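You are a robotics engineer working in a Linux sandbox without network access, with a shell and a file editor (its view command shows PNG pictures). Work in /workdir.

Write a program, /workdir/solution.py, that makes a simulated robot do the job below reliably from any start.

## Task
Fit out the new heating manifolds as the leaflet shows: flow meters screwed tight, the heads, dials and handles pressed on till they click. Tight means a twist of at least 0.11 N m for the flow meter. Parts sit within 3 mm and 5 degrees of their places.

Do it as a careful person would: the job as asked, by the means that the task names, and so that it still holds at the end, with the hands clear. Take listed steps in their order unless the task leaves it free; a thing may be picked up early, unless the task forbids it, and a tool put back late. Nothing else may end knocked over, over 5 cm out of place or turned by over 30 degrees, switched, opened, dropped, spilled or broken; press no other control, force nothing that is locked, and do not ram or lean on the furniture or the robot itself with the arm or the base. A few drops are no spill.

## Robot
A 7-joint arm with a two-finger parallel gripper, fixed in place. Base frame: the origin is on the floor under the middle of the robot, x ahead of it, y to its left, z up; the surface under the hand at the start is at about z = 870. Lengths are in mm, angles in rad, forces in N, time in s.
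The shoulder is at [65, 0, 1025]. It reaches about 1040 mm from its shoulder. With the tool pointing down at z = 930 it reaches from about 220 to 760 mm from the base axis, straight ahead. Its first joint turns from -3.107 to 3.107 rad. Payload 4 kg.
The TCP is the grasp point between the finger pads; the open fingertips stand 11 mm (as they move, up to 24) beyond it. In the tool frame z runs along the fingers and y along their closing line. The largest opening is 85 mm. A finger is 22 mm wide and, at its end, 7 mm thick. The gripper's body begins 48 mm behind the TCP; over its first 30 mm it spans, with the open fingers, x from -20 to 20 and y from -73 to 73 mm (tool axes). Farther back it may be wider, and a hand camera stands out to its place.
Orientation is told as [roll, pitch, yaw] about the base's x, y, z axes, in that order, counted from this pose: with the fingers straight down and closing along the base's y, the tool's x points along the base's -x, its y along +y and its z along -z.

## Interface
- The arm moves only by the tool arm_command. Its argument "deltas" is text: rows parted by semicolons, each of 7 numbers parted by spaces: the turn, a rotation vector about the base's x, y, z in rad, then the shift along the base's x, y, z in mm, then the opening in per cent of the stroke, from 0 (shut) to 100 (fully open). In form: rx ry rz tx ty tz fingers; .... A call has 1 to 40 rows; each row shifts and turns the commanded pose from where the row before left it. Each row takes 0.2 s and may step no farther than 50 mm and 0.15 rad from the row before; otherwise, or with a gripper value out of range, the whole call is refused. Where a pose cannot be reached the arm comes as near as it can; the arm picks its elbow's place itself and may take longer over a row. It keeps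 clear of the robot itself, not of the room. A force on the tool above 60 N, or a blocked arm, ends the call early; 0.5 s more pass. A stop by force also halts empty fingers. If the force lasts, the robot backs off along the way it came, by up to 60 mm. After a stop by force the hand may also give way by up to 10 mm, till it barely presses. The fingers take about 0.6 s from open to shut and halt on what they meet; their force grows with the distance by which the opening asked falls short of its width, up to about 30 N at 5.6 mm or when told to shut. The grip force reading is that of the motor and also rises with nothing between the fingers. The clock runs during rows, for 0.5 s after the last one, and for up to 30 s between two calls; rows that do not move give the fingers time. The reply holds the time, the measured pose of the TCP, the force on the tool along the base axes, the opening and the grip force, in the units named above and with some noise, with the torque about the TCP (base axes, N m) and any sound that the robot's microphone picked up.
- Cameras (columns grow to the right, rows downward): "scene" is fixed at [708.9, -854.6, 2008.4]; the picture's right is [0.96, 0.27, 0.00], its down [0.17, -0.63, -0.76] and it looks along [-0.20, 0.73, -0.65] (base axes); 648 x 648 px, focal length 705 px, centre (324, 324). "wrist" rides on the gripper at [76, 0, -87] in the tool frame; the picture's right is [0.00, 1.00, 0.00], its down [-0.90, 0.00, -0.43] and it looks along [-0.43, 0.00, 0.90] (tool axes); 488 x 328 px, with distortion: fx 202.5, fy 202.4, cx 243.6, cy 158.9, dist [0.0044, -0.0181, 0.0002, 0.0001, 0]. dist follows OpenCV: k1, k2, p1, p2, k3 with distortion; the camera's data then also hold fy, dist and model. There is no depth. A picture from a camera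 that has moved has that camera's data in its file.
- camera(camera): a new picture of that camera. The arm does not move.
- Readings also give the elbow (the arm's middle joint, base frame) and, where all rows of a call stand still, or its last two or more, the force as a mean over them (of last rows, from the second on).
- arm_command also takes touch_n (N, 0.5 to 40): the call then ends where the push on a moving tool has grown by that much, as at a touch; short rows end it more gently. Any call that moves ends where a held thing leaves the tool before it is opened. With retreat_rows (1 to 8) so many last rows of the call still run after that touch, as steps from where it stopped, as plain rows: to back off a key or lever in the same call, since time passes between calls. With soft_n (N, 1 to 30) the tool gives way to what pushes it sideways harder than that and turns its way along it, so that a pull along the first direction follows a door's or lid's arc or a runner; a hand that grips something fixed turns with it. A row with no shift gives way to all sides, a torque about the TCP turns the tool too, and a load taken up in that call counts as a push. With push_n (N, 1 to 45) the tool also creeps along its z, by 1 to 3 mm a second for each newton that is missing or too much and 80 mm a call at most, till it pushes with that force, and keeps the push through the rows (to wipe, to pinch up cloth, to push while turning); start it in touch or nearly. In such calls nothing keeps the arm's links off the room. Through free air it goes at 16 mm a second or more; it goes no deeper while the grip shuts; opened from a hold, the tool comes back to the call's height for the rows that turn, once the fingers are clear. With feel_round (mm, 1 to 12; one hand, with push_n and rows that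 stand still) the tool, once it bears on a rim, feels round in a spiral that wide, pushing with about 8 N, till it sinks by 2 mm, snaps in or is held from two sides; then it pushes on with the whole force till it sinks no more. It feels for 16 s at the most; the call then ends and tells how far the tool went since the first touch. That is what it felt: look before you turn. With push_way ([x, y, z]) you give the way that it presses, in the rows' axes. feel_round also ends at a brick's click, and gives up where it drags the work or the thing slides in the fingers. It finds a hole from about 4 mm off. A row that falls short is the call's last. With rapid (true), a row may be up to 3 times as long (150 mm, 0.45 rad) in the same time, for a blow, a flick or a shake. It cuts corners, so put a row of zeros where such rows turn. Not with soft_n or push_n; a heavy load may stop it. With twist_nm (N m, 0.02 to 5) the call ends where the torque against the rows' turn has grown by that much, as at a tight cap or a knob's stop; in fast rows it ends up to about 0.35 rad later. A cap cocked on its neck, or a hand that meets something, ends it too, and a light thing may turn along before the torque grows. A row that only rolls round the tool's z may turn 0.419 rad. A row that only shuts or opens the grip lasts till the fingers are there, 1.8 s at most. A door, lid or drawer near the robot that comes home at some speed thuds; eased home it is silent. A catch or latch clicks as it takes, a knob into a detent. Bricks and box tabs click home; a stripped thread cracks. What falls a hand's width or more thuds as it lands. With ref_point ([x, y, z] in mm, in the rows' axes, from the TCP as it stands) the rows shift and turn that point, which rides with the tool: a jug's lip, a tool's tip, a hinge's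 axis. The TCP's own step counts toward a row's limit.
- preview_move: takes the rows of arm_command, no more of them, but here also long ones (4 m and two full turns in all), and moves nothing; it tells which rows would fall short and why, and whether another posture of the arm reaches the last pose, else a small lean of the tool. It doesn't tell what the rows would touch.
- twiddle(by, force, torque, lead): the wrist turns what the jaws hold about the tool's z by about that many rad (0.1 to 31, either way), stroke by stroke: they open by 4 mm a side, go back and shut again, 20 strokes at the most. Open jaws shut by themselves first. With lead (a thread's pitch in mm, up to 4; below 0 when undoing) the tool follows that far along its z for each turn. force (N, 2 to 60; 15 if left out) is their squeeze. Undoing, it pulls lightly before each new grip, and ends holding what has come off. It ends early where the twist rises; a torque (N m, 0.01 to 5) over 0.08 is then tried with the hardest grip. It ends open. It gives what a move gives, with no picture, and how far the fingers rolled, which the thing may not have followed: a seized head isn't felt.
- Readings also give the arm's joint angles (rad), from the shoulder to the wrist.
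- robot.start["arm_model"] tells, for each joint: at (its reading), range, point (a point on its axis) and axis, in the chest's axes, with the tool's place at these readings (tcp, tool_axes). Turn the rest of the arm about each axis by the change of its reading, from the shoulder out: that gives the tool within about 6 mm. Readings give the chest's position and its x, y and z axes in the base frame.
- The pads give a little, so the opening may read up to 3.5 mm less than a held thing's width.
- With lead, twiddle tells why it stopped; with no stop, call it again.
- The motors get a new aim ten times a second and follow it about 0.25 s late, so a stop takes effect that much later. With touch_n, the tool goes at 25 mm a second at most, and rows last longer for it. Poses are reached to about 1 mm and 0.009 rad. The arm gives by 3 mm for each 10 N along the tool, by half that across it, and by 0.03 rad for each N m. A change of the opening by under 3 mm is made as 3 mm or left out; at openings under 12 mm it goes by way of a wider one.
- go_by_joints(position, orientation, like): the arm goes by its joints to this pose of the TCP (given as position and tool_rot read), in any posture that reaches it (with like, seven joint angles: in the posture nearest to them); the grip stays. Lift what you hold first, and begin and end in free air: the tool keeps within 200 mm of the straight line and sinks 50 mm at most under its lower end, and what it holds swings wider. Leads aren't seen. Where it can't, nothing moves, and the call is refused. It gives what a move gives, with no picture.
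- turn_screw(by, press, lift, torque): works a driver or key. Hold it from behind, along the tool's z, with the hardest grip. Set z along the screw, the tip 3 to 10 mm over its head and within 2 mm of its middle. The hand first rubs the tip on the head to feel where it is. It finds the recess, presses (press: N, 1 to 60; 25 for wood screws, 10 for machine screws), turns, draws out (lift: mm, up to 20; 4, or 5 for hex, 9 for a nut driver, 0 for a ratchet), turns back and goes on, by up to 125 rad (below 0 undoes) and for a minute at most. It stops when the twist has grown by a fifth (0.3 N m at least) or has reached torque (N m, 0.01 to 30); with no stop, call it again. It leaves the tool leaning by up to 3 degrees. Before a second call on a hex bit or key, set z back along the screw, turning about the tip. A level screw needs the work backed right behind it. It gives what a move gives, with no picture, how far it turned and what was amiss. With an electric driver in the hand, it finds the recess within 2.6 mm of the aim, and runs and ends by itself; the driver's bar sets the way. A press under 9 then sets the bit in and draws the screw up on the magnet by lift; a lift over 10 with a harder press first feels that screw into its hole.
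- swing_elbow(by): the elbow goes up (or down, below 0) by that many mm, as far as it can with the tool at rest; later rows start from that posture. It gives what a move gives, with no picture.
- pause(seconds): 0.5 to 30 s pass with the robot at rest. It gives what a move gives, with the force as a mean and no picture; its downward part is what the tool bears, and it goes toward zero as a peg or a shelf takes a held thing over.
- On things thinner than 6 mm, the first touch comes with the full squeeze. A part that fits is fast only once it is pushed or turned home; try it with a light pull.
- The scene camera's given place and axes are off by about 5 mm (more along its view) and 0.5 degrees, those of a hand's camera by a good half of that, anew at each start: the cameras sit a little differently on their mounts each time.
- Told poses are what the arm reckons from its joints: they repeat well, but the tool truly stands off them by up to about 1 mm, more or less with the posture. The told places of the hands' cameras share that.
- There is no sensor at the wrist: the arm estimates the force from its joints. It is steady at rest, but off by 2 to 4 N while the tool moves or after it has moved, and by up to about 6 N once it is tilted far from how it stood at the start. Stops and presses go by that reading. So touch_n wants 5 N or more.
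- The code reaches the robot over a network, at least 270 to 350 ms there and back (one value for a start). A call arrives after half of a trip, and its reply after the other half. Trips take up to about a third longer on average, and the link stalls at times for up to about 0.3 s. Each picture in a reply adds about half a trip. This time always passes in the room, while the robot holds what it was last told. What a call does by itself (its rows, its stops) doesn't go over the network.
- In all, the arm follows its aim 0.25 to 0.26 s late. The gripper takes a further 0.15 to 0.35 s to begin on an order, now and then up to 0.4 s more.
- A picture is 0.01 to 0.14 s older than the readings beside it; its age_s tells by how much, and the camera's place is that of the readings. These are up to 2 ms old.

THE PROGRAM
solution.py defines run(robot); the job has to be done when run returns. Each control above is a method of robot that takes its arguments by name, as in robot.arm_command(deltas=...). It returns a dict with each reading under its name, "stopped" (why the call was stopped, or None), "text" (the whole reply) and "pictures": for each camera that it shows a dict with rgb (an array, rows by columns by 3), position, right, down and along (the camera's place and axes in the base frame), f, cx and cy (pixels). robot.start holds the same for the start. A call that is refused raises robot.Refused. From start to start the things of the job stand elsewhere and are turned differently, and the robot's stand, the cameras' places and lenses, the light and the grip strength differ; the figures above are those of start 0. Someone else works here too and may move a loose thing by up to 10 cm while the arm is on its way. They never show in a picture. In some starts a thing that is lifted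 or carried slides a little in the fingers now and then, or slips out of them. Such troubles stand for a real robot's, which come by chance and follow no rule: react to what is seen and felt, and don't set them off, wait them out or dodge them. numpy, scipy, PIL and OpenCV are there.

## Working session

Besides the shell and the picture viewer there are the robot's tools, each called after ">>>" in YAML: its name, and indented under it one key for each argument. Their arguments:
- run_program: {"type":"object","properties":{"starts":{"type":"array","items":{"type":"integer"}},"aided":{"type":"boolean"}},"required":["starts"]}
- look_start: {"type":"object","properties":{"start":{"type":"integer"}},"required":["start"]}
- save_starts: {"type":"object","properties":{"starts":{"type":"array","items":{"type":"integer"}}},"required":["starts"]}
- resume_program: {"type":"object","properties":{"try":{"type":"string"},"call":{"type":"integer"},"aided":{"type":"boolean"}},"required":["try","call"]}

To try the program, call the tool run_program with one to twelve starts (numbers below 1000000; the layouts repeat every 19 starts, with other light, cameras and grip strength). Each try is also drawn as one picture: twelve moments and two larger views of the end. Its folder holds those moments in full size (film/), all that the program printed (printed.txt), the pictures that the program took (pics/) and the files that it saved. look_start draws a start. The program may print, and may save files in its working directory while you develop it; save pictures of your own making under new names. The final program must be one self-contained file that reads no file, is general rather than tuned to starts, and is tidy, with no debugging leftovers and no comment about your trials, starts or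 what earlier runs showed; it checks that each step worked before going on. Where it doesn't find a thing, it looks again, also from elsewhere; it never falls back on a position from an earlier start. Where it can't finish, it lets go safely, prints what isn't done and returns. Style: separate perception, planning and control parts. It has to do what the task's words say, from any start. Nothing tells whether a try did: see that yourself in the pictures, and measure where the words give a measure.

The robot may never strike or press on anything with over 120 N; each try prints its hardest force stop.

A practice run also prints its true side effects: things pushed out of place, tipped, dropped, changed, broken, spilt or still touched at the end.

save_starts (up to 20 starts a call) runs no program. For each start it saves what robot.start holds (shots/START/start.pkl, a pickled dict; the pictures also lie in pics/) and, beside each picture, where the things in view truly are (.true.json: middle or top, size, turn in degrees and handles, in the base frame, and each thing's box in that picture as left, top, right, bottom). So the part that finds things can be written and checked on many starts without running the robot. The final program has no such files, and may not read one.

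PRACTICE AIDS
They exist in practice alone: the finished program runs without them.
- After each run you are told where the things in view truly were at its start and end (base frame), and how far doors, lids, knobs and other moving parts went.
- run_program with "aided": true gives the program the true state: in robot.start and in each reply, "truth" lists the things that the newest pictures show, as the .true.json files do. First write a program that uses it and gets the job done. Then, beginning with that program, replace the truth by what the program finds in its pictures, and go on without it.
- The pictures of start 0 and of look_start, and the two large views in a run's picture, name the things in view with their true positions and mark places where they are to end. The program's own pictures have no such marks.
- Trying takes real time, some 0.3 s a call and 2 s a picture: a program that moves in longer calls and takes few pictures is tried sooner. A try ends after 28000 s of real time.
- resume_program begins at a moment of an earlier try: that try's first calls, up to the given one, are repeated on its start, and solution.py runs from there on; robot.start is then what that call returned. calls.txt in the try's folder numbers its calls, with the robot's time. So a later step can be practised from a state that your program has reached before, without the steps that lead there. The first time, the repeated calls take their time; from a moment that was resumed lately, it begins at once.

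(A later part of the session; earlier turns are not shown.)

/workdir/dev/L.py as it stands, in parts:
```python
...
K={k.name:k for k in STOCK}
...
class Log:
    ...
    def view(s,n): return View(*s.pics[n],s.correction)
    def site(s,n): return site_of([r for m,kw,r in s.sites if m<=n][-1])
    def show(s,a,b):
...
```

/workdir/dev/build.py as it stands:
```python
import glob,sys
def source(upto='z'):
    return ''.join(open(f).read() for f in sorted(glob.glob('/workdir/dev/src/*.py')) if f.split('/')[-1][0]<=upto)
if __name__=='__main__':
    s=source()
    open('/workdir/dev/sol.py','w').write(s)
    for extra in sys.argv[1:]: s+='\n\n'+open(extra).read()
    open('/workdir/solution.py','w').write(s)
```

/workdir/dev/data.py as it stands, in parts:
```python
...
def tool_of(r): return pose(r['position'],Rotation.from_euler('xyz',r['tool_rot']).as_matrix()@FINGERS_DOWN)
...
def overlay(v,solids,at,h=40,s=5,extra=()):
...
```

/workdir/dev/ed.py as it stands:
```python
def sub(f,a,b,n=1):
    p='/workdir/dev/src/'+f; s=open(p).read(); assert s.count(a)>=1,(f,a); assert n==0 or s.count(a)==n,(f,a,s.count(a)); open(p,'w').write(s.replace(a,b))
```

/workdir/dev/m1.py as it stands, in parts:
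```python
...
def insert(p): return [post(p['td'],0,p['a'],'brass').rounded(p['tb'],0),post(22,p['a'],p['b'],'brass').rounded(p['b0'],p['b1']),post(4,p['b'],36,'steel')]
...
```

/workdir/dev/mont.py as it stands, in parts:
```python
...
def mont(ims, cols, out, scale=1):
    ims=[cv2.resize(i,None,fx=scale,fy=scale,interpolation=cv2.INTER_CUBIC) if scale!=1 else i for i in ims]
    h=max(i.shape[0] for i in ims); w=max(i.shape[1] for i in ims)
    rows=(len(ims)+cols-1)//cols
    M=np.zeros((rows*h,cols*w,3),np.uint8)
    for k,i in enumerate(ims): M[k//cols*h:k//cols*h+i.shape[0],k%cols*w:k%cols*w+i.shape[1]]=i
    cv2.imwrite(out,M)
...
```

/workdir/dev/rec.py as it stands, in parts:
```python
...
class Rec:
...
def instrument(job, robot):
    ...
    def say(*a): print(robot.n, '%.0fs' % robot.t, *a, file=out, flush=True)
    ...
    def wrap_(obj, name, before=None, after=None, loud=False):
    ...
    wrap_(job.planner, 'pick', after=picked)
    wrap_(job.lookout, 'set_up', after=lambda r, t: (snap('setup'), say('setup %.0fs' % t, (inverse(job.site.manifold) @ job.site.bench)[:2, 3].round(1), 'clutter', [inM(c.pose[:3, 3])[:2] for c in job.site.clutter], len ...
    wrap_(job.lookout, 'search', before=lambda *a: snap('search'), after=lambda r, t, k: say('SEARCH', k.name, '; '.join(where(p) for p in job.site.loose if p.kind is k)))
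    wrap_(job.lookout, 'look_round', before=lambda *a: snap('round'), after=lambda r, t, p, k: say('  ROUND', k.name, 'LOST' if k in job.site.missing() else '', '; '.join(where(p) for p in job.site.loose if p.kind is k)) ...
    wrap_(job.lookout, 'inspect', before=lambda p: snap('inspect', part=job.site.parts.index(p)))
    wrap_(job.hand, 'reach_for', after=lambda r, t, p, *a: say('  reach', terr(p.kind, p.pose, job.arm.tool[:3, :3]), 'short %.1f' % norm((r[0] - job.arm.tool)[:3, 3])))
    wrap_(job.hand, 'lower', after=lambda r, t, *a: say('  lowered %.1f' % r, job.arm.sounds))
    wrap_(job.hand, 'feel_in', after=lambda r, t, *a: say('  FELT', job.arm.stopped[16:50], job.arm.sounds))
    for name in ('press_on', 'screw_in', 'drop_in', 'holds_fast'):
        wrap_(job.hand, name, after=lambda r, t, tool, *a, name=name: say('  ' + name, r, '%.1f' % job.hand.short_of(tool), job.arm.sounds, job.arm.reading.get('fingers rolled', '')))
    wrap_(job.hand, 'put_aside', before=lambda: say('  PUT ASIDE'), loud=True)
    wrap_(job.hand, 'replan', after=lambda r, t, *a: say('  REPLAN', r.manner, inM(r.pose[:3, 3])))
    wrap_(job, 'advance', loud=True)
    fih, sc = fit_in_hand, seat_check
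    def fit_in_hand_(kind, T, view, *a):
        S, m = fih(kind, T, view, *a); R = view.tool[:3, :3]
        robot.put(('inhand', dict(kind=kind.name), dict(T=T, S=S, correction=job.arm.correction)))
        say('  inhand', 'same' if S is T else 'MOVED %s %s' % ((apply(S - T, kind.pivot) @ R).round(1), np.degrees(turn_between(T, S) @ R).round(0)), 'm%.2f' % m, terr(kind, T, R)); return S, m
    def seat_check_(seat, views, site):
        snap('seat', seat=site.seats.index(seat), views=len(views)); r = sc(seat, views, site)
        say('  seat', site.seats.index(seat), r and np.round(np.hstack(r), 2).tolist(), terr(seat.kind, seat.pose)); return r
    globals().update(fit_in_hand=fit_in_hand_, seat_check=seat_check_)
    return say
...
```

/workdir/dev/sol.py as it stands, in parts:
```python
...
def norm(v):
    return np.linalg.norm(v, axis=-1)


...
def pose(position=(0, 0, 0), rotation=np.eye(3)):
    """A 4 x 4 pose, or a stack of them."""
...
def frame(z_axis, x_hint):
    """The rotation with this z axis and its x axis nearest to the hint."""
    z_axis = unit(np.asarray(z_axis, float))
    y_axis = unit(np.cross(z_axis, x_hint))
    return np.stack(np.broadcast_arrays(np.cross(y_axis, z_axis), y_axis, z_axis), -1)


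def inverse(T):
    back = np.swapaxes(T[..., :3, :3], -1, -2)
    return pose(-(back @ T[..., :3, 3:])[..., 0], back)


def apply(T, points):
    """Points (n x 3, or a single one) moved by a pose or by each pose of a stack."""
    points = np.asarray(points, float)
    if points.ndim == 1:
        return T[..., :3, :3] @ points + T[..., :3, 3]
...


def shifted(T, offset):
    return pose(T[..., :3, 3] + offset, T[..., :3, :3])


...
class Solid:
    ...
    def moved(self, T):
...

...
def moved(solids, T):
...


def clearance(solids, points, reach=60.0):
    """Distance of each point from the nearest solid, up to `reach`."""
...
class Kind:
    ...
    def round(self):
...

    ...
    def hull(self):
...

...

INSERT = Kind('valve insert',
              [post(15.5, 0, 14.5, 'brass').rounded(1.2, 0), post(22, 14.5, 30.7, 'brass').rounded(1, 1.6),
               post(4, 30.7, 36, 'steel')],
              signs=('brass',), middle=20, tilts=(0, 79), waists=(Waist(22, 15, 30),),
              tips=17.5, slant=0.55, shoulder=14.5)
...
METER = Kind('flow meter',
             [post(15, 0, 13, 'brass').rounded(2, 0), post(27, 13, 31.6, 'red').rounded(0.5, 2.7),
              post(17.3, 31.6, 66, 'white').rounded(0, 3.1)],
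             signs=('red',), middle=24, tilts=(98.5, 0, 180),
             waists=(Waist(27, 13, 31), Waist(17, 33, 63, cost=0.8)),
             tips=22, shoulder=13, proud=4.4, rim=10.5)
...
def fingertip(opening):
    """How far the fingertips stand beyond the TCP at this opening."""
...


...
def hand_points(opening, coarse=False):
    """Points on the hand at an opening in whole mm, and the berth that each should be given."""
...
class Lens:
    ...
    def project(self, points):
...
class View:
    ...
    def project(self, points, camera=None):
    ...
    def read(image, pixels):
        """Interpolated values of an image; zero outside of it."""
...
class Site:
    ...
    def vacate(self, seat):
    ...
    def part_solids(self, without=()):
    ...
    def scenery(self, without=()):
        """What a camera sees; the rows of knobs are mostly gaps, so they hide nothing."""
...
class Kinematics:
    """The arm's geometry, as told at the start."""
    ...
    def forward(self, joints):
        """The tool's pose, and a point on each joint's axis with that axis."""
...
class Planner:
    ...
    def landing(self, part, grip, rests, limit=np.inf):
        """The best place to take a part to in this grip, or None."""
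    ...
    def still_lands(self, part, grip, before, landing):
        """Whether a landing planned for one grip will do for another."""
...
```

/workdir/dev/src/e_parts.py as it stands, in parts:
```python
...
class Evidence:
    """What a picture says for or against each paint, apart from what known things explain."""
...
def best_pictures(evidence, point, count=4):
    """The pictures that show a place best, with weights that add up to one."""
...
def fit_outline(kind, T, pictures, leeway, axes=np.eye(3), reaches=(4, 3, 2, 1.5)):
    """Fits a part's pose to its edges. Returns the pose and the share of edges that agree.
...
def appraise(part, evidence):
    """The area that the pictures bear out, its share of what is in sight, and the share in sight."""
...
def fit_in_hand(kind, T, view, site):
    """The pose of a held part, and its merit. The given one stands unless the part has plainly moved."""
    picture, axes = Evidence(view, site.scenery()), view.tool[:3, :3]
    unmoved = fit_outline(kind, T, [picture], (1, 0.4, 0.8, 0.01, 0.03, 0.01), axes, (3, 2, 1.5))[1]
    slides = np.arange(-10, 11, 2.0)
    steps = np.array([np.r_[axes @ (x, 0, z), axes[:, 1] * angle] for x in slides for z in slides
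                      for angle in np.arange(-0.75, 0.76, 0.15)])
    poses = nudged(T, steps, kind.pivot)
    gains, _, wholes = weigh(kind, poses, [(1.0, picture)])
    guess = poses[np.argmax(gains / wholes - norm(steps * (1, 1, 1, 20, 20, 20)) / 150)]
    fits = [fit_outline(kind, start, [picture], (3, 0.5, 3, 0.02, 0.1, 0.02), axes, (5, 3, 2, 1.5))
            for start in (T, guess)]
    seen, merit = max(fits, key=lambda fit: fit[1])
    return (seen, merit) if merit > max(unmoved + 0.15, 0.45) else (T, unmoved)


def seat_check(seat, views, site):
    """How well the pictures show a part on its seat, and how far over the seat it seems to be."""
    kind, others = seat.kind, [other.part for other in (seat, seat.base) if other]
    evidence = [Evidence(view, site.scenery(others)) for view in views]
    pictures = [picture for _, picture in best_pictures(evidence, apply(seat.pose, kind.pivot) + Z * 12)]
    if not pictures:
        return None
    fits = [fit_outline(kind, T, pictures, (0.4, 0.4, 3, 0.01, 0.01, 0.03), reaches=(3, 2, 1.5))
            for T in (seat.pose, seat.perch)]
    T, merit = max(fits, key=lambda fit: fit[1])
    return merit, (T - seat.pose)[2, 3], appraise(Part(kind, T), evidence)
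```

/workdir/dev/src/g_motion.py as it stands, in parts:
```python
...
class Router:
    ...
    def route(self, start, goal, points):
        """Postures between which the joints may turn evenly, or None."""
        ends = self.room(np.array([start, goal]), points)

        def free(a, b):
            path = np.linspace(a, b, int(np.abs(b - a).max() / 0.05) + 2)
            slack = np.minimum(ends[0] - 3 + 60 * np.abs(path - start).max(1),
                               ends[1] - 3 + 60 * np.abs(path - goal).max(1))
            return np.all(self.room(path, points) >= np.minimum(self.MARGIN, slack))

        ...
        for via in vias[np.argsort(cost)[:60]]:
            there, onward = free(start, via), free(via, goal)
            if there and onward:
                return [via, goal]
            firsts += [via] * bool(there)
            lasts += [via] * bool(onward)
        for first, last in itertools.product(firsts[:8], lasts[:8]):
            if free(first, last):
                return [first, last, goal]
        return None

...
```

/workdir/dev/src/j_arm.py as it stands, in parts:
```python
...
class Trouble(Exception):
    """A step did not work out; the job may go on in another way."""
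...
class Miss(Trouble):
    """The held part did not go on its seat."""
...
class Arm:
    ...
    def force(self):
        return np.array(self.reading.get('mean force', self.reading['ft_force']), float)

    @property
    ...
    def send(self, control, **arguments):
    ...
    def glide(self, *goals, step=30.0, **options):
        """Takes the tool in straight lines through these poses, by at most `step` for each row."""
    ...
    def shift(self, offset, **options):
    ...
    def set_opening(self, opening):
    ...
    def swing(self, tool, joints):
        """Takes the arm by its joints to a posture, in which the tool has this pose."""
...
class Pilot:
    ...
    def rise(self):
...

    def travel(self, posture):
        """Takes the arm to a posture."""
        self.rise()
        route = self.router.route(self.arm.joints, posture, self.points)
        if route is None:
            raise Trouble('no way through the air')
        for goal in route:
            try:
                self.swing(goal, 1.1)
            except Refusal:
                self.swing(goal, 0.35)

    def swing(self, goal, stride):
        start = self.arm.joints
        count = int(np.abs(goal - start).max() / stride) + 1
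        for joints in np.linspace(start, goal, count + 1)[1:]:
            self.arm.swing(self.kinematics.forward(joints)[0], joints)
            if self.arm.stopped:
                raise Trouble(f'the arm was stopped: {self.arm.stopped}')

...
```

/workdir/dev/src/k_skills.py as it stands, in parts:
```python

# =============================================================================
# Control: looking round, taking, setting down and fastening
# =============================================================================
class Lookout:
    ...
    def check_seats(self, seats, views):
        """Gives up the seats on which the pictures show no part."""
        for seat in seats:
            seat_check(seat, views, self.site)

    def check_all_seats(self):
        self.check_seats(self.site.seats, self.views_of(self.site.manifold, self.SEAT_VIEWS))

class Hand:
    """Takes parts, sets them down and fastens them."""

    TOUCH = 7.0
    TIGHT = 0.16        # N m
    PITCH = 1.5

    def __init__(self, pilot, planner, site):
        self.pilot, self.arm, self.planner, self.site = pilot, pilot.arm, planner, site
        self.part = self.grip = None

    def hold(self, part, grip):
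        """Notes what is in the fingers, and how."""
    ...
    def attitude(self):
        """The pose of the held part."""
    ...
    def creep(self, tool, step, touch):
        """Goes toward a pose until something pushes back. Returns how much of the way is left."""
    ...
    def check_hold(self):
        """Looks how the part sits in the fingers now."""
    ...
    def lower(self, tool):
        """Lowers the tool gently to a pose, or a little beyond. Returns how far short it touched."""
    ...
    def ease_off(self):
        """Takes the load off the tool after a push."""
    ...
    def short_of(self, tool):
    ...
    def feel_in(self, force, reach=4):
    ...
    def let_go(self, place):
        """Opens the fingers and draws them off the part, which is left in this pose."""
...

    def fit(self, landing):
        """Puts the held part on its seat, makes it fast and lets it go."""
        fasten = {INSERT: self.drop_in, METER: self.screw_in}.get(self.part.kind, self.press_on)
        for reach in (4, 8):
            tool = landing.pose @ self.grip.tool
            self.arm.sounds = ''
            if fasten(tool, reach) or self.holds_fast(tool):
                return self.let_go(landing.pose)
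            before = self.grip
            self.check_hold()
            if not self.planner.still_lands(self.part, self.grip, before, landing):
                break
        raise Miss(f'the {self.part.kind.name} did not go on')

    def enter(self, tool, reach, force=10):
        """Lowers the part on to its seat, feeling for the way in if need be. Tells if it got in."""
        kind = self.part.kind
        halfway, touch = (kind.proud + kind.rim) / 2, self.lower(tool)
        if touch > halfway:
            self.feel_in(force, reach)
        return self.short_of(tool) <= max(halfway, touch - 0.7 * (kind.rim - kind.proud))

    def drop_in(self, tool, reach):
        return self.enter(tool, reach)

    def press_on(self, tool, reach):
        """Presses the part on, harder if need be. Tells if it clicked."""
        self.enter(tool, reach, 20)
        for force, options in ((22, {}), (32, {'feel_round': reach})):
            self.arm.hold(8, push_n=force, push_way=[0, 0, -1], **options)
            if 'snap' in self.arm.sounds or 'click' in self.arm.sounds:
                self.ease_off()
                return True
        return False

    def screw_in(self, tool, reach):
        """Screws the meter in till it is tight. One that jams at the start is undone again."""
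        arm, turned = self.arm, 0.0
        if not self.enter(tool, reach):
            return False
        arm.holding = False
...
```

```bash
cd /workdir/dev; export OMP_NUM_THREADS=1; cat > q1.py <<'E'
from L import *
for tag in ('14_2','14_4','14_9'):
    L=Log(tag)
    for n,(name,kw,r) in L.calls.items():
        if 'push_n' in kw and not isinstance(r,str):
            M=inverse(L.sites[0][2]['M']); T=M@tool_of(r); T0=M@tool_of(L.calls[n-1][2])
            print(tag,n,kw['push_n'],kw.get('feel_round',''),T0[:3,3].round(1),'dz%.1f'%(T-T0)[2,3],'dxy',(T-T0)[:2,3].round(1),'F',r['ft_force'][2],'w',r['grip_width'],'ff',r['finger_force'],r.get('heard',''),(r['stopped'] or '')[:40], 'dt%.0f'%(r['time']-L.calls[n-1][2]['time']))
E
python q1.py | cut -c1-170; python - <<'E'
import sys; sys.path.insert(0,'/workdir/dev')
from L import *
L=Log('14_9')
for n,(name,kw,r) in L.calls.items():
    if 'push_n' in kw and not isinstance(r,str) and r.get('heard'): print(r['text'][:900]); break
E
```

```text
14_2 140 10 4 [  41.5 -131.6  118.1] dz-16.8 dxy [-1.3  2.1] F 2.1 w 22.0 ff 38.9  stopped in row 5: it sank and bears agai dt6
14_2 257 22  [ 41.5 -82.4 118.5] dz-6.3 dxy [ 0.2 -0. ] F 20.2 w 39.7 ff 38.7 snap  dt2
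14_2 307 22  [  41.9 -132.8  115.9] dz-6.5 dxy [0. 0.] F 18.4 w 39.7 ff 39.1 snap  dt2
14_2 357 22  [  42.  -183.   114.9] dz-6.0 dxy [-0.3  0. ] F 17.6 w 39.7 ff 37.9 snap  dt2
14_2 406 22  [  42.3 -232.2  115.8] dz-2.8 dxy [-0.4 -0.1] F 21.7 w 39.7 ff 38.6   dt2
14_2 407 32 4 [  41.9 -232.3  113. ] dz0.1 dxy [0.3 0.4] F 7.4 w 39.7 ff 38.2   dt17
14_2 413 22  [  43.1 -232.1  120.9] dz-1.5 dxy [-0. -3.] F 20.7 w 39.7 ff 38.3   dt2
14_2 414 32 8 [  43.1 -235.1  119.4] dz-10.4 dxy [-1.8  3.8] F 0.8 w 39.7 ff 38.7 snap stopped in row 8: it sank and bears agai dt4
14_2 440 10 4 [-41.9 -57.8 119.4] dz-5.2 dxy [-0.5  0.2] F 12.7 w 26.4 ff 38.5   dt18
14_2 664 22  [ 41.5   0.9 110.6] dz-9.0 dxy [0.  0.2] F 22.2 w 39.7 ff 38.7 snap  dt2
14_2 689 20 4 [-41.8   1.7 112. ] dz-9.9 dxy [-0.6  0.7] F 1.1 w 39.7 ff 38.3 snap stopped in row 5: it sank and bears agai dt4
14_2 690 22  [-42.4   2.4 102.1] dz-0.1 dxy [-0.1  0. ] F 19.9 w 39.7 ff 39.1   dt2
14_2 740 20 4 [ 42.5  68.1 109. ] dz-8.7 dxy [-0.7  0.5] F 0.6 w 16.1 ff 38.5 snap stopped in row 5: it sank and bears agai dt4
14_2 741 22  [ 41.8  68.6 100.3] dz0.0 dxy [-0.1  0. ] F 21.8 w 16.1 ff 38.5   dt2
14_2 819 20 4 [-42.   65.2 101.3] dz-7.9 dxy [-0.2  0.8] F 0.5 w 16.1 ff 39.0 snap stopped in row 5: it sank and bears agai dt8
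14_2 820 22  [-42.2  66.   93.4] dz0.0 dxy [-0.1 -0.1] F 20.8 w 16.1 ff 38.6   dt2
14_4 156 10 4 [  42.1 -133.4  117. ] dz-11.7 dxy [4.1 4.5] F 0.2 w 22.0 ff 36.7  stopped in row 5: it sank and bears agai dt7
14_4 231 22  [ 42.6 -82.  116.2] dz-6.2 dxy [-0.3 -0.1] F 19.3 w 39.2 ff 36.8 snap  dt2
14_4 281 22  [  42.4 -134.   116. ] dz-6.7 dxy [-0.1  0.3] F 15.3 w 39.5 ff 36.4 snap  dt2
14_4 330 22  [  42.3 -183.9  116.7] dz-6.4 dxy [0. 0.] F 18.3 w 39.2 ff 36.4 snap  dt2
14_4 378 22  [  42.1 -232.3  114.5] dz-6.3 dxy [ 0.4 -0.6] F 21.3 w 39.5 ff 36.8 snap  dt2
14_4 671 22  [ 42.8   1.  106. ] dz-5.5 dxy [-0.  -0.2] F 22.2 w 39.2 ff 37.5 snap  dt2
14_4 701 22  [-40.6   0.2 108.7] dz-5.4 dxy [-0.3  0.2] F 22.8 w 40.0 ff 36.7 snap  dt2
14_4 751 22  [42.5 64.8 94.5] dz-1.7 dxy [0.2 0.3] F 22.4 w 16.0 ff 36.9 snap  dt2
14_4 800 22  [-41.4  65.2  93.7] dz-1.3 dxy [ 0.2 -0.2] F 21.2 w 16.0 ff 36.9 snap  dt2
14_9 191 10 4 [  42.  -181.3  118.5] dz-17.4 dxy [0.6 2.7] F 2.3 w 21.8 ff 28.9  stopped in row 5: it sank and bears agai dt7
14_9 277 22  [ 42.6 -82.5 115.1] dz-3.5 dxy [-0.  -0.3] F 20.7 w 39.8 ff 28.6   dt2
14_9 278 32 4 [ 42.6 -82.8 111.6] dz-23.1 dxy [-0.8  3. ] F -4.2 w 40.2 ff 29.1 snap stopped in row 8: it sank and bears agai dt14
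14_9 325 22  [  42.7 -132.5  115.7] dz-3.1 dxy [-0.2 -0.1] F 21.1 w 40.2 ff 28.9   dt2
14_9 326 32 4 [  42.5 -132.6  112.6] dz-4.0 dxy [0.4 0.7] F -0.9 w 40.2 ff 29.7 snap stopped in row 8: it sank and bears agai dt9
14_9 377 22  [  42.8 -183.   115.1] dz-6.9 dxy [-0.  -0.6] F 16.7 w 40.2 ff 29.2 snap  dt2
14_9 455 22  [  42.8 -233.   115.7] dz-6.4 dxy [0.1 0.3] F 20.2 w 39.8 ff 29.3 snap  dt2
14_9 657 20 4 [ 43.    0.9 111.3] dz-4.9 dxy [0.  0.6] F 7.2 w 39.8 ff 28.5   dt18
14_9 658 22  [ 43.    1.5 106.4] dz-4.3 dxy [-0.3 -0.2] F 21.8 w 39.8 ff 28.9 snap  dt2
14_9 706 20 4 [-41.4  -0.5 111.7] dz-10.2 dxy [ 0.1 -0.1] F 0.4 w 39.4 ff 28.6 snap stopped in row 5: it sank and bears agai dt4
14_9 707 22  [-41.3  -0.6 101.5] dz-0.1 dxy [0. 0.] F 22.1 w 39.4 ff 29.2   dt2
14_9 732 22  [ 42.4  64.8 101.4] dz-8.0 dxy [ 0.4 -0.7] F 22.9 w 16.0 ff 28.7 snap  dt2
14_9 782 22  [-41.3  65.   94.4] dz-1.1 dxy [-0.1 -0.3] F 21.9 w 16.0 ff 28.7 snap  dt2
time: 630.1
position: [474.8, -7.2, 959.2]
tool_rot: [0.049, -0.131, -1.573]
ft_force: [0.4, -1.3, -4.2]
mean force: [-0.09, -1.26, 13.61]
torque: [0.37, -0.14, 0.11]
grip_width: 40.2
finger_force: 29.1
joint angles: [0.077, 0.314, -0.003, 1.787, 0.161, 1.007, 1.41]
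elbow: [189.9, 4.8, 1425.0]
joints allow a turn about the tool's z of: [5.76, -2.618]
the tool went since the first touch: [-0.5, 2.6, -22.9]
chest position: [0.1, 0.1, 1024.7]
chest axes: [[1.0, 0.0, -0.0002], [0.0, 1.0, 0.0], [0.0002, 0.0, 1.0]]
heard: snap
stopped in row 8: it sank and bears again, or is held from two sides; the commanded pose is now the measured one
```

```bash
cd /workdir/dev; export OMP_NUM_THREADS=1; grep -h "inhand" ../runs/014_start*/trace.txt | awk '{print}' | cut -c1-120 | grep -c .; grep "MOVED" ../runs/01[34]_start*/trace.txt | cut -c1-150; cat i1.py | head -40
```

```text
96
../runs/014_start2/trace.txt:137 304s   inhand MOVED [-1.   0.1 -0.4] [ 0. -5.  0.] m0.70 TRUE[0.5,0.7,-0.2] t0
../runs/014_start2/trace.txt:737 1897s   inhand MOVED [-0.2  0.   4.8] [ 0.  7. -0.] m0.74 TRUE[-1.5,-0.5,7.0] t5
../runs/014_start4/trace.txt:132 319s   inhand MOVED [-2.6 -0.1 -0.9] [-0.  1.  0.] m0.68 TRUE[-0.1,0.6,-0.1] t2
../runs/014_start4/trace.txt:153 363s   inhand MOVED [-3.7 -0.   4.1] [ 0. -7.  0.] m0.75 TRUE[2.2,-0.6,-1.3] t0
../runs/014_start9/trace.txt:187 416s   inhand MOVED [-1.2  0.3 -0.8] [ 1. -6.  0.] m0.58 TRUE[-0.1,0.3,0.5] t1
from L import *
L=Log(sys.argv[1]); ims=[]
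print(L.correction[:3,3].round(1))
for n,kw,r in [L.inhand[i] for i in eval(sys.argv[2])]:
    v=L.view(n); k=K[kw['kind']]
    im=overlay(v,moved(k.solids,r['T']),apply(r['T'],k.pivot),70,3,moved(k.solids,r['S'])); cv2.putText(im,str(n),(5,20),0,.7,(255,255,255),2); ims.append(im)
mont(ims,4,'dev/a.png')
```

```bash
cd /workdir/dev; export OMP_NUM_THREADS=1; cat > q2.py <<'E'
from L import *
ims=[]
for tag,ns in (('14_2',(137,737)),('14_4',(132,153)),('14_9',(187,))):
    L=Log(tag)
    for n,kw,r in L.inhand:
        if n in ns or (kw['kind']=='valve insert' and len(ims)<8 and tag=='14_9'):
            v=L.view(n); k=K[kw['kind']]
            im=overlay(v,moved(k.solids,r['T']),apply(r['T'],k.pivot),50,4,moved(k.solids,r['S'])); cv2.putText(im,tag+' '+str(n),(5,20),0,.7,(255,255,255),2); ims.append(im)
mont(ims,4,'dev/a.png')
E
python q2.py
```

```text
(no output)
```

View /workdir/dev/a.png

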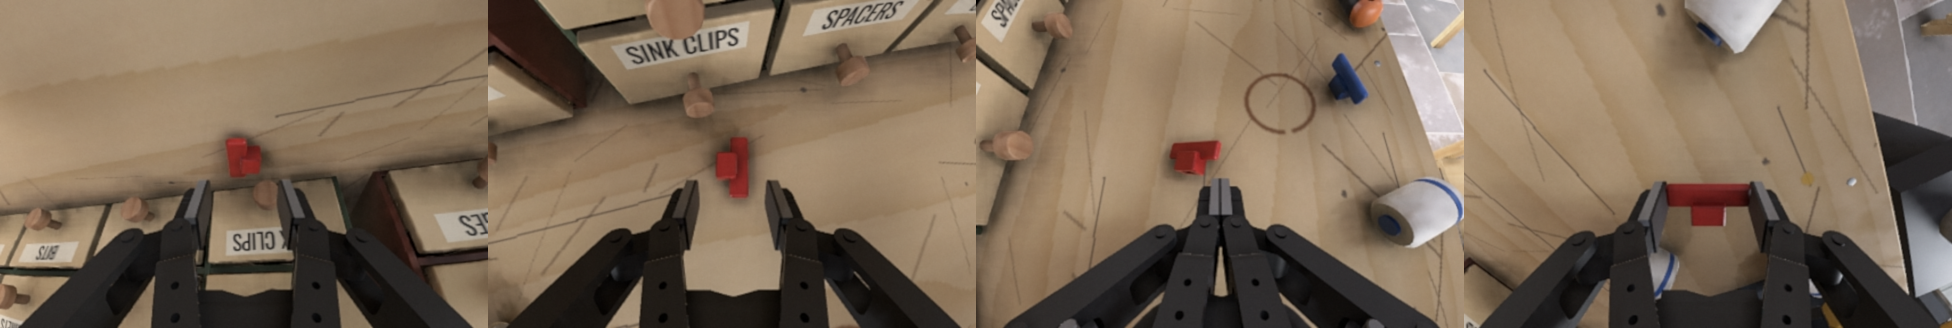

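```bash
cd /workdir/dev; cat mont.py; ls -la a.png dev 2>&1; sed -i "s#'dev/a.png'#'/workdir/dev/a.png'#" q2.py; export OMP_NUM_THREADS=1; python q2.py; ls -la a.png
```

```text
import cv2, sys, numpy as np
def mont(ims, cols, out, scale=1):
    ims=[cv2.resize(i,None,fx=scale,fy=scale,interpolation=cv2.INTER_CUBIC) if scale!=1 else i for i in ims]
    h=max(i.shape[0] for i in ims); w=max(i.shape[1] for i in ims)
    rows=(len(ims)+cols-1)//cols
    M=np.zeros((rows*h,cols*w,3),np.uint8)
    for k,i in enumerate(ims): M[k//cols*h:k//cols*h+i.shape[0],k%cols*w:k%cols*w+i.shape[1]]=i
    cv2.imwrite(out,M)
if __name__=='__main__':
    mont([cv2.imread(f) for f in sys.argv[4:]],int(sys.argv[2]),sys.argv[1],float(sys.argv[3]))
ls: cannot access 'dev': No such file or directory
-rw-r--r-- 1 agent agent 796263 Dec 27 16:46 a.png
-rw-r--r-- 1 agent agent 1683805 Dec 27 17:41 a.png
```

View /workdir/dev/a.png

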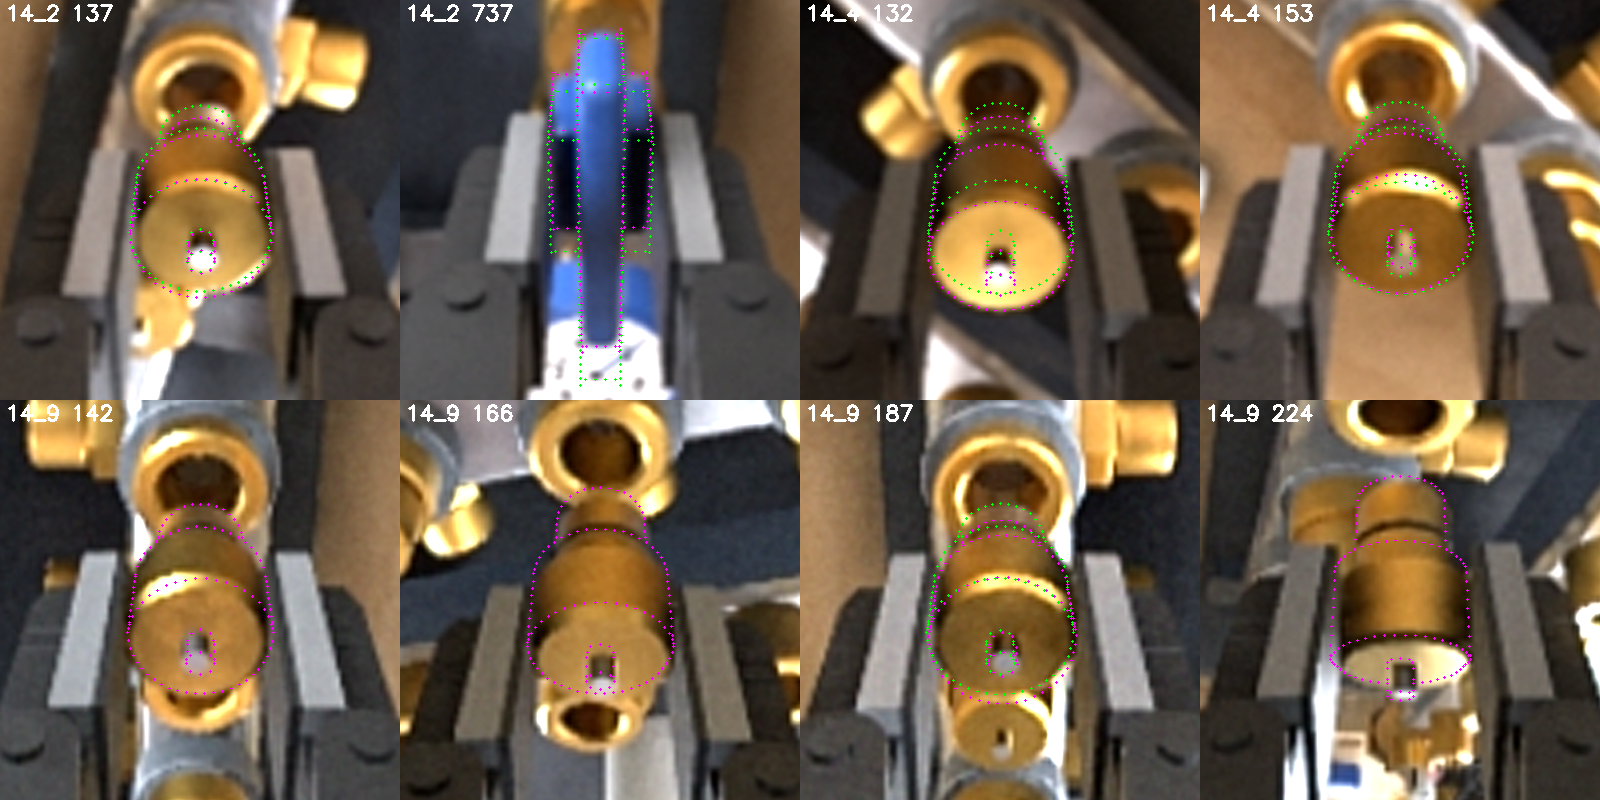

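```bash
cd /workdir/dev; export OMP_NUM_THREADS=1; cat > e1.py <<'E'
from ed import sub
sub('j_arm.py',"""        return np.array(self.reading.get('mean force', self.reading['ft_force']), float)
""","""        return np.array(self.reading['ft_force'], float)

    @property
    def clicked(self):
        \"\"\"Whether a catch has been heard to take, and not to let go again.\"\"\"
        return max(self.sounds.rfind('snap'), self.sounds.rfind('click')) > self.sounds.rfind('pop')
""")
s=open('src/k_skills.py').read()
a=s.index("    def fit(self, landing):"); b=s.index("# =============================================================================\n# The job")
s=s[:a]+'''    def fit(self, landing):
        """Puts the held part on its seat, lets it go and leaves it fast."""
        part = self.part
        start = {INSERT: self.enter, METER: self.screw_in}.get(part.kind, self.press_on)
        for reach in (4, 8):
            tool = landing.pose @ self.grip.tool
            self.arm.sounds = ''
            if start(tool, reach):
                self.let_go(landing.pose)
                if start == self.press_on and not self.arm.clicked:
                    self.press_home(part)
                return
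            self.ease_off()
            self.creep(shifted(self.arm.tool, Z * (35 - self.short_of(tool))), 2.5, 20)
            before = self.grip
            self.check_hold()
            if not self.planner.still_lands(part, self.grip, before, landing):
                break
        raise Miss(f'the {part.kind.name} did not go on')

    def enter(self, tool, reach, force=10):
        """Lowers the part on to its seat, feeling for the way in if need be. Tells if it got in."""
        kind = self.part.kind
        halfway, touch = (kind.proud + kind.rim) / 2, self.lower(tool)
        if touch > halfway:
            self.feel_in(force, reach)
        return self.short_of(tool) <= max(halfway, touch - 0.7 * (kind.rim - kind.proud))

    def press(self, force):
        self.arm.hold(8, push_n=force, push_way=[0, 0, -1])
        self.ease_off()

    def press_on(self, tool, reach):
        """Presses the part on as hard as the grip bears. Tells if it has at least got in."""
        entered = self.enter(tool, reach, 20)
        if not self.arm.clicked:
            self.press(26)
        return entered or self.arm.clicked

    def press_home(self, part):
        """Presses harder, with the shut fingertips, on a part that has not clicked yet."""
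        arm = self.arm
        top = apply(part.pose, Z * (part.kind.hull[:, 2].max() + fingertip(0)))
        tool = pose(top, frame(-Z, arm.tool[:3, 0]))
        arm.glide(shifted(tool, Z * 30))
        arm.set_opening(0)
        self.lower(tool)
        self.press(40)
        arm.shift(Z * 30)
        arm.set_opening(50)
        if not arm.clicked:
            raise Miss(f'the {part.kind.name} did not click')

    def screw_in(self, tool, reach):
        """Screws the meter in till it is tight. One that jams at the start is undone again."""
        arm, turned = self.arm, 0.0
        if not self.enter(tool, reach):
            return False
        arm.holding = False
        for angle in (12, 12, 8):
            arm.send('twiddle', by=angle, force=20, torque=self.TIGHT, lead=self.PITCH)
            turned += abs(arm.reading['fingers rolled'])
            if arm.stopped:
                break
        arm.asked = arm.opening
        if 'twist' in arm.stopped and turned > 14:
            return True
        if arm.stopped:
            arm.send('twiddle', by=-turned - 6, force=25, torque=2 * self.TIGHT, lead=-self.PITCH)
        arm.set_opening(0)
        self.hold(self.part, replace(self.grip, tool=inverse(self.part_on(tool)) @ arm.tool))
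        return False

    def part_on(self, tool):
        """The pose of the part as it rests loosely on the seat for which the tool has this pose."""
        seat = shifted(tool @ inverse(self.grip.tool), Z * self.part.kind.proud)
        return pose(seat[:3, 3], self.attitude[:3, :3])


'''+s[b:]
s=s.replace("TIGHT = 0.16 ","TIGHT = 0.25 ")
s=s.replace("""        for seat in seats:
            seat_check(seat, views, self.site)
""","""        for seat in seats:
            covered = any(other.base is seat and other.part for other in self.site.seats)
            if seat.part and not covered and not seated(seat, views, self.site):
                self.site.vacate(seat)
""")
open('src/k_skills.py','w').write(s)
sub('e_parts.py',"""    fits = [fit_outline(kind, start, [picture], (3, 0.5, 3, 0.02, 0.1, 0.02), axes, (5, 3, 2, 1.5))
            for start in (T, guess)]
    seen, merit = max(fits, key=lambda fit: fit[1])
    return (seen, merit) if merit > max(unmoved + 0.15, 0.45) else (T, unmoved)
""","""    fits = [fit_outline(kind, start, [picture], (2, 0.5, 4, 0.02, 0.1, 0.02), axes, (5, 3, 2, 1.5))
            for start in (T, guess)]
    seen, merit = max(fits, key=lambda fit: fit[1])
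    pixels = norm(view.project(apply(seen, kind.hull)) - view.project(apply(T, kind.hull))).mean()
    return (seen, merit) if merit > max(unmoved + 0.15, 0.45) and pixels > 3 else (T, unmoved)
""")
s=open('src/e_parts.py').read()
a=s.index("def seat_check(")
s=s[:a]+'''def seated(seat, views, site):
    """Whether a part is home on its seat, as far as the pictures tell."""
    kind, others = seat.kind, [other.part for other in (seat, seat.base) if other]
    evidence = [Evidence(view, site.scenery(others)) for view in views]
    pictures = [picture for _, picture in best_pictures(evidence, apply(seat.pose, kind.pivot) + Z * 12)]
    if not pictures or appraise(seat.part, evidence)[2] < 0.5:
        return True
    fits = [fit_outline(kind, T, pictures, (0.4, 0.4, 3, 0.01, 0.01, 0.03), reaches=(3, 2, 1.5))
            for T in (seat.pose, seat.perch)]
    T, merit = max(fits, key=lambda fit: fit[1])
    return merit > 0.4 and (T - seat.pose)[2, 3] < 4
'''
open('src/e_parts.py','w').write(s)
s=open('rec.py').read()
s=s.replace("('press_on', 'screw_in', 'drop_in', 'holds_fast')","('press_on', 'screw_in')")
s=s.replace("    wrap_(job.hand, 'put_aside'","    wrap_(job.hand, 'press_home', before=lambda p: say('  THUMB'), after=lambda *a: say('  thumbed', job.arm.sounds), loud=True)\n    wrap_(job.hand, 'put_aside'")
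s=s.replace("fih, sc = fit_in_hand, seat_check","fih, sc = fit_in_hand, seated").replace("r and np.round(np.hstack(r), 2).tolist()","r").replace("seat_check=seat_check_","seated=seat_check_")
open('rec.py','w').write(s)
E
python e1.py && python build.py rec.py && grep -h "  seat " ../runs/014_start[249]/trace.txt | awk '{print $4,$5,$6,$7,$8,$9}' | sort -n | cut -c1-60 | awk '{printf "%s | ", $0; if (NR%3==0) print ""}'; python - <<'E'
from L import *
L=Log('14_2'); L.show(200,206); print(L.calls[204][1])
E
```

```text
0 None TRUE[-0.2,0.6,-0.9] t0   | 0 None TRUE[0.8,0.2,-1.4] t0   | 0 None TRUE[1.0,0.4,-1.2] t0   | 
0 [0.65, 0.79, -94.57, -0.19, 0.9] | 0 [0.77, -0.88, 58.96, 0.12, 0.91] | 0 [0.85, -0.75, 49.36, 0.1, 0.93] | 
1 None TRUE[-0.2,0.6,-0.9] t0   | 1 None TRUE[0.7,0.2,-1.4] t0   | 1 None TRUE[1.0,0.4,-1.2] t0   | 
1 [0.68, 0.6, 4.36, 0.01, 1.0] | 1 [0.73, 0.35, -18.98, -0.04, 0.88] | 1 [0.82, -0.68, 24.46, 0.05, 0.97] | 
2 None TRUE[-0.2,0.6,-0.9] t0   | 2 None TRUE[0.6,-0.8,-1.4] t0   | 2 None TRUE[1.0,0.4,-1.2] t0   | 
2 [0.68, 0.76, 20.45, 0.04, 1.0] | 2 [0.8, -0.69, 27.2, 0.05, 0.93] | 2 [0.82, -0.22, 76.3, 0.16, 0.9] | 
3 None TRUE[-0.2,-0.4,-0.9] t0   | 3 None TRUE[0.5,-0.8,-1.4] t0   | 3 None TRUE[1.0,0.4,-1.2] t0   | 
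3 [0.51, 1.93, -124.66, -0.24, 0.75] | 3 [0.82, -0.68, 36.18, 0.07, 0.93] | 3 [0.83, 0.35, -9.18, -0.02, 0.93] | 
4 [0.82, -0.01, 1010.88, 0.46, 1.0] | 4 [0.83, -0.17, 723.85, 0.43, 0.84] | 4 [0.83, -0.68, 1047.89, 0.48, 1.0] | 
4 [0.84, -1.27, 796.58, 0.43, 0.84] | 4 [0.85, 7.12, 884.84, 0.41, 1.0] | 4 [0.9, 8.15, 1322.9, 0.56, 1.0] | 
5 [0.74, -0.51, 895.97, 0.43, 1.0] | 5 [0.76, -0.54, 664.97, 0.3, 1.0] | 5 [0.87, -0.85, 612.88, 0.44, 0.7] | 
5 [0.88, -0.27, 884.49, 0.45, 0.88] | 5 [0.88, -0.97, 637.19, 0.5, 0.7] | 5 [0.9, -0.95, 618.15, 0.46, 0.69] | 
6 [0.78, -0.5, 660.67, 0.3, 1.0] | 6 [0.85, -0.69, 1027.24, 0.52, 0.88] | 6 [0.85, 1.55, 538.7, 0.42, 0.63] | 
6 [0.88, -1.79, 596.72, 0.42, 0.68] | 6 [0.89, -1.21, 1073.92, 0.55, 0.88] | 6 [0.9, 1.25, 781.44, 0.47, 1.0] | 
7 [0.77, -0.51, 684.98, 0.31, 1.0] | 7 [0.78, -1.67, 1003.35, 0.53, 0.84] | 7 [0.79, -1.64, 882.35, 0.51, 0.77] | 
7 [0.8, -1.52, 922.61, 0.56, 0.72] | 7 [0.82, -0.81, 844.87, 0.38, 1.0] | 7 [0.83, -0.82, 974.04, 0.56, 0.78] | 
8 [0.84, -0.23, 709.73, 0.66, 1.0] | 8 [0.84, 0.32, 642.32, 0.65, 1.0] | 8 [0.89, 1.04, 687.61, 0.7, 1.0] | 
8 [0.92, -0.25, 769.58, 0.72, 1.0] | 8 [0.94, -0.25, 694.15, 0.66, 1.0] | 8 [0.94, 0.19, 735.28, 0.76, 1.0] | 
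9 [0.85, 0.83, 800.0, 0.81, 1.0] | 9 [0.89, 1.25, 772.84, 0.8, 1.0] | 9 [0.9, -0.11, 592.1, 0.71, 0.8] | 
9 [0.9, -0.11, 842.81, 0.82, 0.96] | 9 [0.9, 0.89, 688.83, 0.71, 1.0] | 9 [0.91, 0.17, 697.96, 0.76, 0.92] | 
10 [0.85, 0.91, 691.52, 0.69, 1.0] | 10 [0.86, 0.54, 786.99, 0.82, 1.0] | 10 [0.91, 0.56, 784.14, 0.8, 1.0] | 
10 [0.92, 0.02, 586.83, 0.73, 0.77] | 10 [0.92, 0.49, 494.39, 0.74, 0.7] | 10 [0.93, 0.63, 448.33, 0.69, 0.64] | 
11 [0.81, 0.21, 671.11, 0.67, 1.0] | 11 [0.84, 0.41, 556.45, 0.6, 0.98] | 11 [0.89, -0.1, 517.06, 0.57, 1.0] | 
11 [0.89, 0.33, 681.78, 0.69, 1.0] | 11 [0.9, 1.15, 740.77, 0.77, 1.0] | 11 [0.91, 0.02, 647.42, 0.71, 0.89] | 
12 [0.92, 1.22, 417.74, 0.35, 1.0] | 12 [0.94, 0.73, 564.46, 0.56, 0.86] | 12 [0.94, 0.91, 588.64, 0.58, 0.88] | 
12 [0.94, 1.82, 781.84, 0.66, 1.0] | 12 [0.96, 1.44, 561.11, 0.58, 0.84] | 12 [0.97, 2.15, 773.27, 0.66, 1.0] | 
13 [0.9, 0.79, 722.75, 0.63, 0.98] | 13 [0.93, 0.74, 550.74, 0.55, 0.85] | 13 [0.93, 1.57, 810.36, 0.68, 1.0] | 
13 [0.94, 1.65, 722.65, 0.61, 1.0] | 13 [0.96, 0.71, 609.65, 0.57, 0.91] | 13 [0.98, 1.18, 452.62, 0.38, 1.0] | 
14 [0.77, -1.25, 458.43, 0.71, 0.81] | 14 [0.79, -0.96, 480.78, 0.72, 0.81] | 14 [0.84, -0.06, 500.39, 0.83, 0.73] | 
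14 [0.86, -0.96, 499.32, 0.75, 1.0] | 14 [0.88, -0.0, 464.13, 0.69, 1.0] | 14 [0.9, 0.78, 598.38, 0.89, 1.0] | 
15 [0.78, 0.27, 594.33, 0.88, 1.0] | 15 [0.8, 0.08, 401.09, 0.7, 0.73] | 15 [0.81, -2.16, 492.03, 0.65, 0.96] | 
15 [0.85, -0.2, 602.68, 0.9, 1.0] | 15 [0.87, -0.74, 544.78, 0.81, 0.91] | 15 [0.88, -0.58, 612.8, 0.91, 1.0] | 
200 arm_co {} [193.8  72.4 131.6] z [ 0.75  0.06 -0.66] F [-0.6, 0.9, -2.6] w 22.0 {"joints allow a turn about the tool's z of": [1.396, -4.887]}
201 go_by_ {} [  89.7 -121.6  214.9] z [ 0.5  -0.55 -0.66] F [0.8, 0.7, -1.4] w 22.0 {}
202 go_by_joints refused it found no way there; nothing moved
203 go_by_ {} [ 2.000e-01 -1.438e+02  2.424e+02] z [ 0.29 -0.67 -0.68] F [1.7, 0.5, -1.5] w 22.0 {}
204 go_by_joints refused it found no way there; nothing moved
205 go_by_ {} [  44.8 -182.6  183.2] z [-0.13  0.02 -0.99] F [-2.4, 1.8, -1.0] w 22.0 {}
206 go_by_ {} [ 159.8 -272.5  136.6] z [-0.    0.5  -0.87] F [-2.2, 1.2, -0.8] w 22.0 {}
{'position': [302.72995986120463, -44.268463705565296, 1117.1101587439139], 'orientation': [0.348938407852719, 0.6767123417083121, 2.2301835286366476], 'like': [-0.9563776024161879, -0.2951310316387573, -1.2417676170723342, 1.9363878270309958, 0.46804478137130134, 1.4253213316735278, -1.3900995186324607]}
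```

```bash
cd /workdir/dev; export OMP_NUM_THREADS=1; cat > q3.py <<'E'
from L import *
import glob
np.set_printoptions(suppress=True,linewidth=150)
rows=[]
for d in sorted(glob.glob('/workdir/runs/01[2-9]_start*')):
    tag=d.split('/')[-1].replace('start','').lstrip('0')
    try: L=Log(tag)
    except Exception as e: continue
    kin=Kinematics(L.start); prev=np.array(L.start['joint angles'])
    for n,(name,kw,r) in L.calls.items():
        if name=='go_by_joints':
            q=np.array(kw['like']); T,P,A=kin.forward(q)
            pts=apply(T,hand_points(85,True)[0])
            up=np.linspace(P[1],P[3],12); 
            d_up=norm(pts[:,None]-up).min(); d_col=clearance([kin.column],pts,500.).min()
            bad=isinstance(r,str)
            rows.append((bad,d_up,d_col,q[1],q[2],q[3],q[5]))
            if bad: print(tag,n,r[:50],q.round(2),'from',prev.round(2),'%.0f %.0f'%(d_up,d_col))
            elif np.abs(np.array(r['joint angles'])-q).max()>0.35: print('  off',tag,n,q.round(2),np.round(r['joint angles'],2))
        if not isinstance(r,str) and 'joint angles' in r: prev=np.array(r['joint angles'])
R=np.array(rows); ok=R[R[:,0]==0]
print(len(ok)); print(np.percentile(ok[:,1:],[0,1,5,50,95,99,100],axis=0).round(2))
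E
python q3.py | cut -c1-200 | tail -50
```

```text
  off 14_2 180 [ 0.38 -0.47 -0.2   1.83  0.64  1.24  1.31] [ 0.53 -0.13 -0.03  1.71  0.48  1.02  1.75]
14_2 202 refused it found no way there; nothing moved [-0.96 -0.3  -1.24  1.94  0.47  1.43 -1.39] from [-0.7   0.15 -1.25  2.03  1.11  1.17 -1.56] 202 122
14_2 204 refused it found no way there; nothing moved [-0.96 -0.3  -1.24  1.94  0.47  1.43 -1.39] from [-0.77 -0.07 -1.19  1.99  0.79  1.3  -1.48] 202 122
  off 14_2 632 [-0.45  0.01  0.    1.75  0.    1.38 -1.12] [ 0.11 -0.01  0.56  1.77  0.    1.37 -1.12]
1626
[[136.46  59.2   -0.56  -1.7    0.2    0.53]
 [188.52 118.12  -0.24  -0.65   0.46   0.82]
 [228.15 179.06  -0.04  -0.11   0.65   0.96]
 [288.05 353.37   0.47   0.     1.37   1.38]
 [312.31 500.     0.91   0.1    1.95   1.78]
 [325.26 500.     1.04   0.31   2.11   1.96]
 [338.56 500.     1.24   0.85   2.34   1.97]]
```

```bash
cd /workdir/dev; export OMP_NUM_THREADS=1; cat > e2.py <<'E'
s=open('src/j_arm.py').read()
a=s.index("    def travel(self, posture):"); b=s.index("    def swing(self, goal, stride):")
s=s[:a]+'''    def travel(self, posture):
        """Takes the arm to a posture. Where the robot refuses a way, it tries another in shorter strides."""
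        for stride in (1.1, 0.6, 0.35):
            self.rise()
            route = self.router.route(self.arm.joints, posture, self.points)
            with suppress(Refusal):
                for goal in route:
                    self.swing(goal, stride)
                if route:
                    return
        raise Trouble('no way through the air')

'''+s[b:]
open('src/j_arm.py','w').write(s)
from ed import sub
sub('g_motion.py','"""Postures between which the joints may turn evenly, or None."""','"""Postures between which the joints may turn evenly; none if no way is found."""')
sub('g_motion.py',"""                return [first, last, goal]
        return None""","""                return [first, last, goal]
        return []""")
E
python e2.py; python build.py rec.py; cat s11.py; grep -n "NONE" ../runs/014_start*/trace.txt | cut -c1-150
```

```text
from s7 import *
K={k.name:k for k in STOCK}
def seat_for(kind,site):
    M=site.manifold
    if kind is INSERT: return M@pose(RETURN_PORTS[1]-Z*14)
    if kind is HEAD: return M@pose(RETURN_PORTS[1]-Z*6)
    if kind is METER: return M@pose(FLOW_PORTS[1]-Z*14)
    c=kind.name.split()[0]
    if 'dial' in kind.name: return M@pose(POCKETS[c]-Z*16)
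    return M@pose(SPINDLES[c]-Z*10)@turn(Z,np.pi/2)
F=pickle.load(open('/workdir/dev/found_all.pkl','rb'))
def setup(s):
    site,vs,st=load(s); site.parts=[Part(K[n],T) for n,T in F[s]]
    g=np.array([(x,y,0) for x in range(80,320,30) for y in range(-540,460,30)],float); site.bare=apply(site.bench,g)
    kin=Kinematics(st); return site,kin,Planner(kin,site,Router(kin,site))
if __name__=='__main__':
  for s in eval(sys.argv[1]):
    site,kin,pl=setup(s); out=[]
    for p in sorted(site.parts,key=lambda p:list(STOCK).index(p.kind)):
        t=time.time(); k=pl.pick(p,Seat(p.kind,seat_for(p.kind,site))); t=time.time()-t
        tag=f"{short(p.kind.name)}{np.degrees(p.tilt):.0f}"
        if k is None: out.append(f"{tag}{apply(inverse(site.manifold),p.middle).round()} NONE {t:.1f}s"); continue
        if len(sys.argv)>2 or k.cost>10.5 or t>4: out.append(f"{tag}{apply(inverse(site.manifold),p.middle)[:2].round()} c{k.cost:.1f} w{k.grip.width:.0f}/{k.opening} sl{np.degrees(k.grip.slant):.0f} {k.landing.manner}{np.degrees(angle_between(k.landing.pose[:3,2],Z)):.0f} {t:.1f}s")
    print(s,'; '.join(out),flush=True)
../runs/014_start1/trace.txt:26:155 337s plan insert[-109,-14,20] t0 m0.77 TRUE[1.0,1.4,-0.0] t0 NONE 1.7s
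../runs/014_start12/trace.txt:2:49 122s plan blue handle[100,-295,7] t90 m0.96 TRUE[-0.1,1.1,0.0] t90 NONE 0.7s
```

```bash
cd /workdir/dev; export OMP_NUM_THREADS=1; cat > q4.py <<'E'
from L import *
ims=[]
for tag,n in (('14_1',155),('14_12',49)):
    L=Log(tag); site=L.site(n); v=L.view(n); kw=[k for m,k,r in L.sites if m==n and k['tag']=='pick'][-1]; p=site.parts[kw['part']]
    ims.append(overlay(v,p.solids,p.middle,150,3,site.part_solids([p])))
    print([(q.kind.name,apply(inverse(site.manifold),q.middle).round().tolist()) for q in site.parts if norm(q.middle-p.middle)<120], apply(inverse(site.manifold),Kinematics(L.start).shoulder))
mont(ims,2,'/workdir/dev/a.png')
E
python q4.py
```

```text
[('valve insert', [-109.0, -14.0, 20.0]), ('valve insert', [-109.0, -14.0, 20.0])] [-472.71408548   27.94373436  154.89931685]
[('valve head', [174.0, -212.0, 20.0]), ('blue handle', [100.0, -295.0, 7.0]), ('red handle', [181.0, -314.0, 7.0])] [-424.9663782  -172.30054843  154.1934065 ]
```

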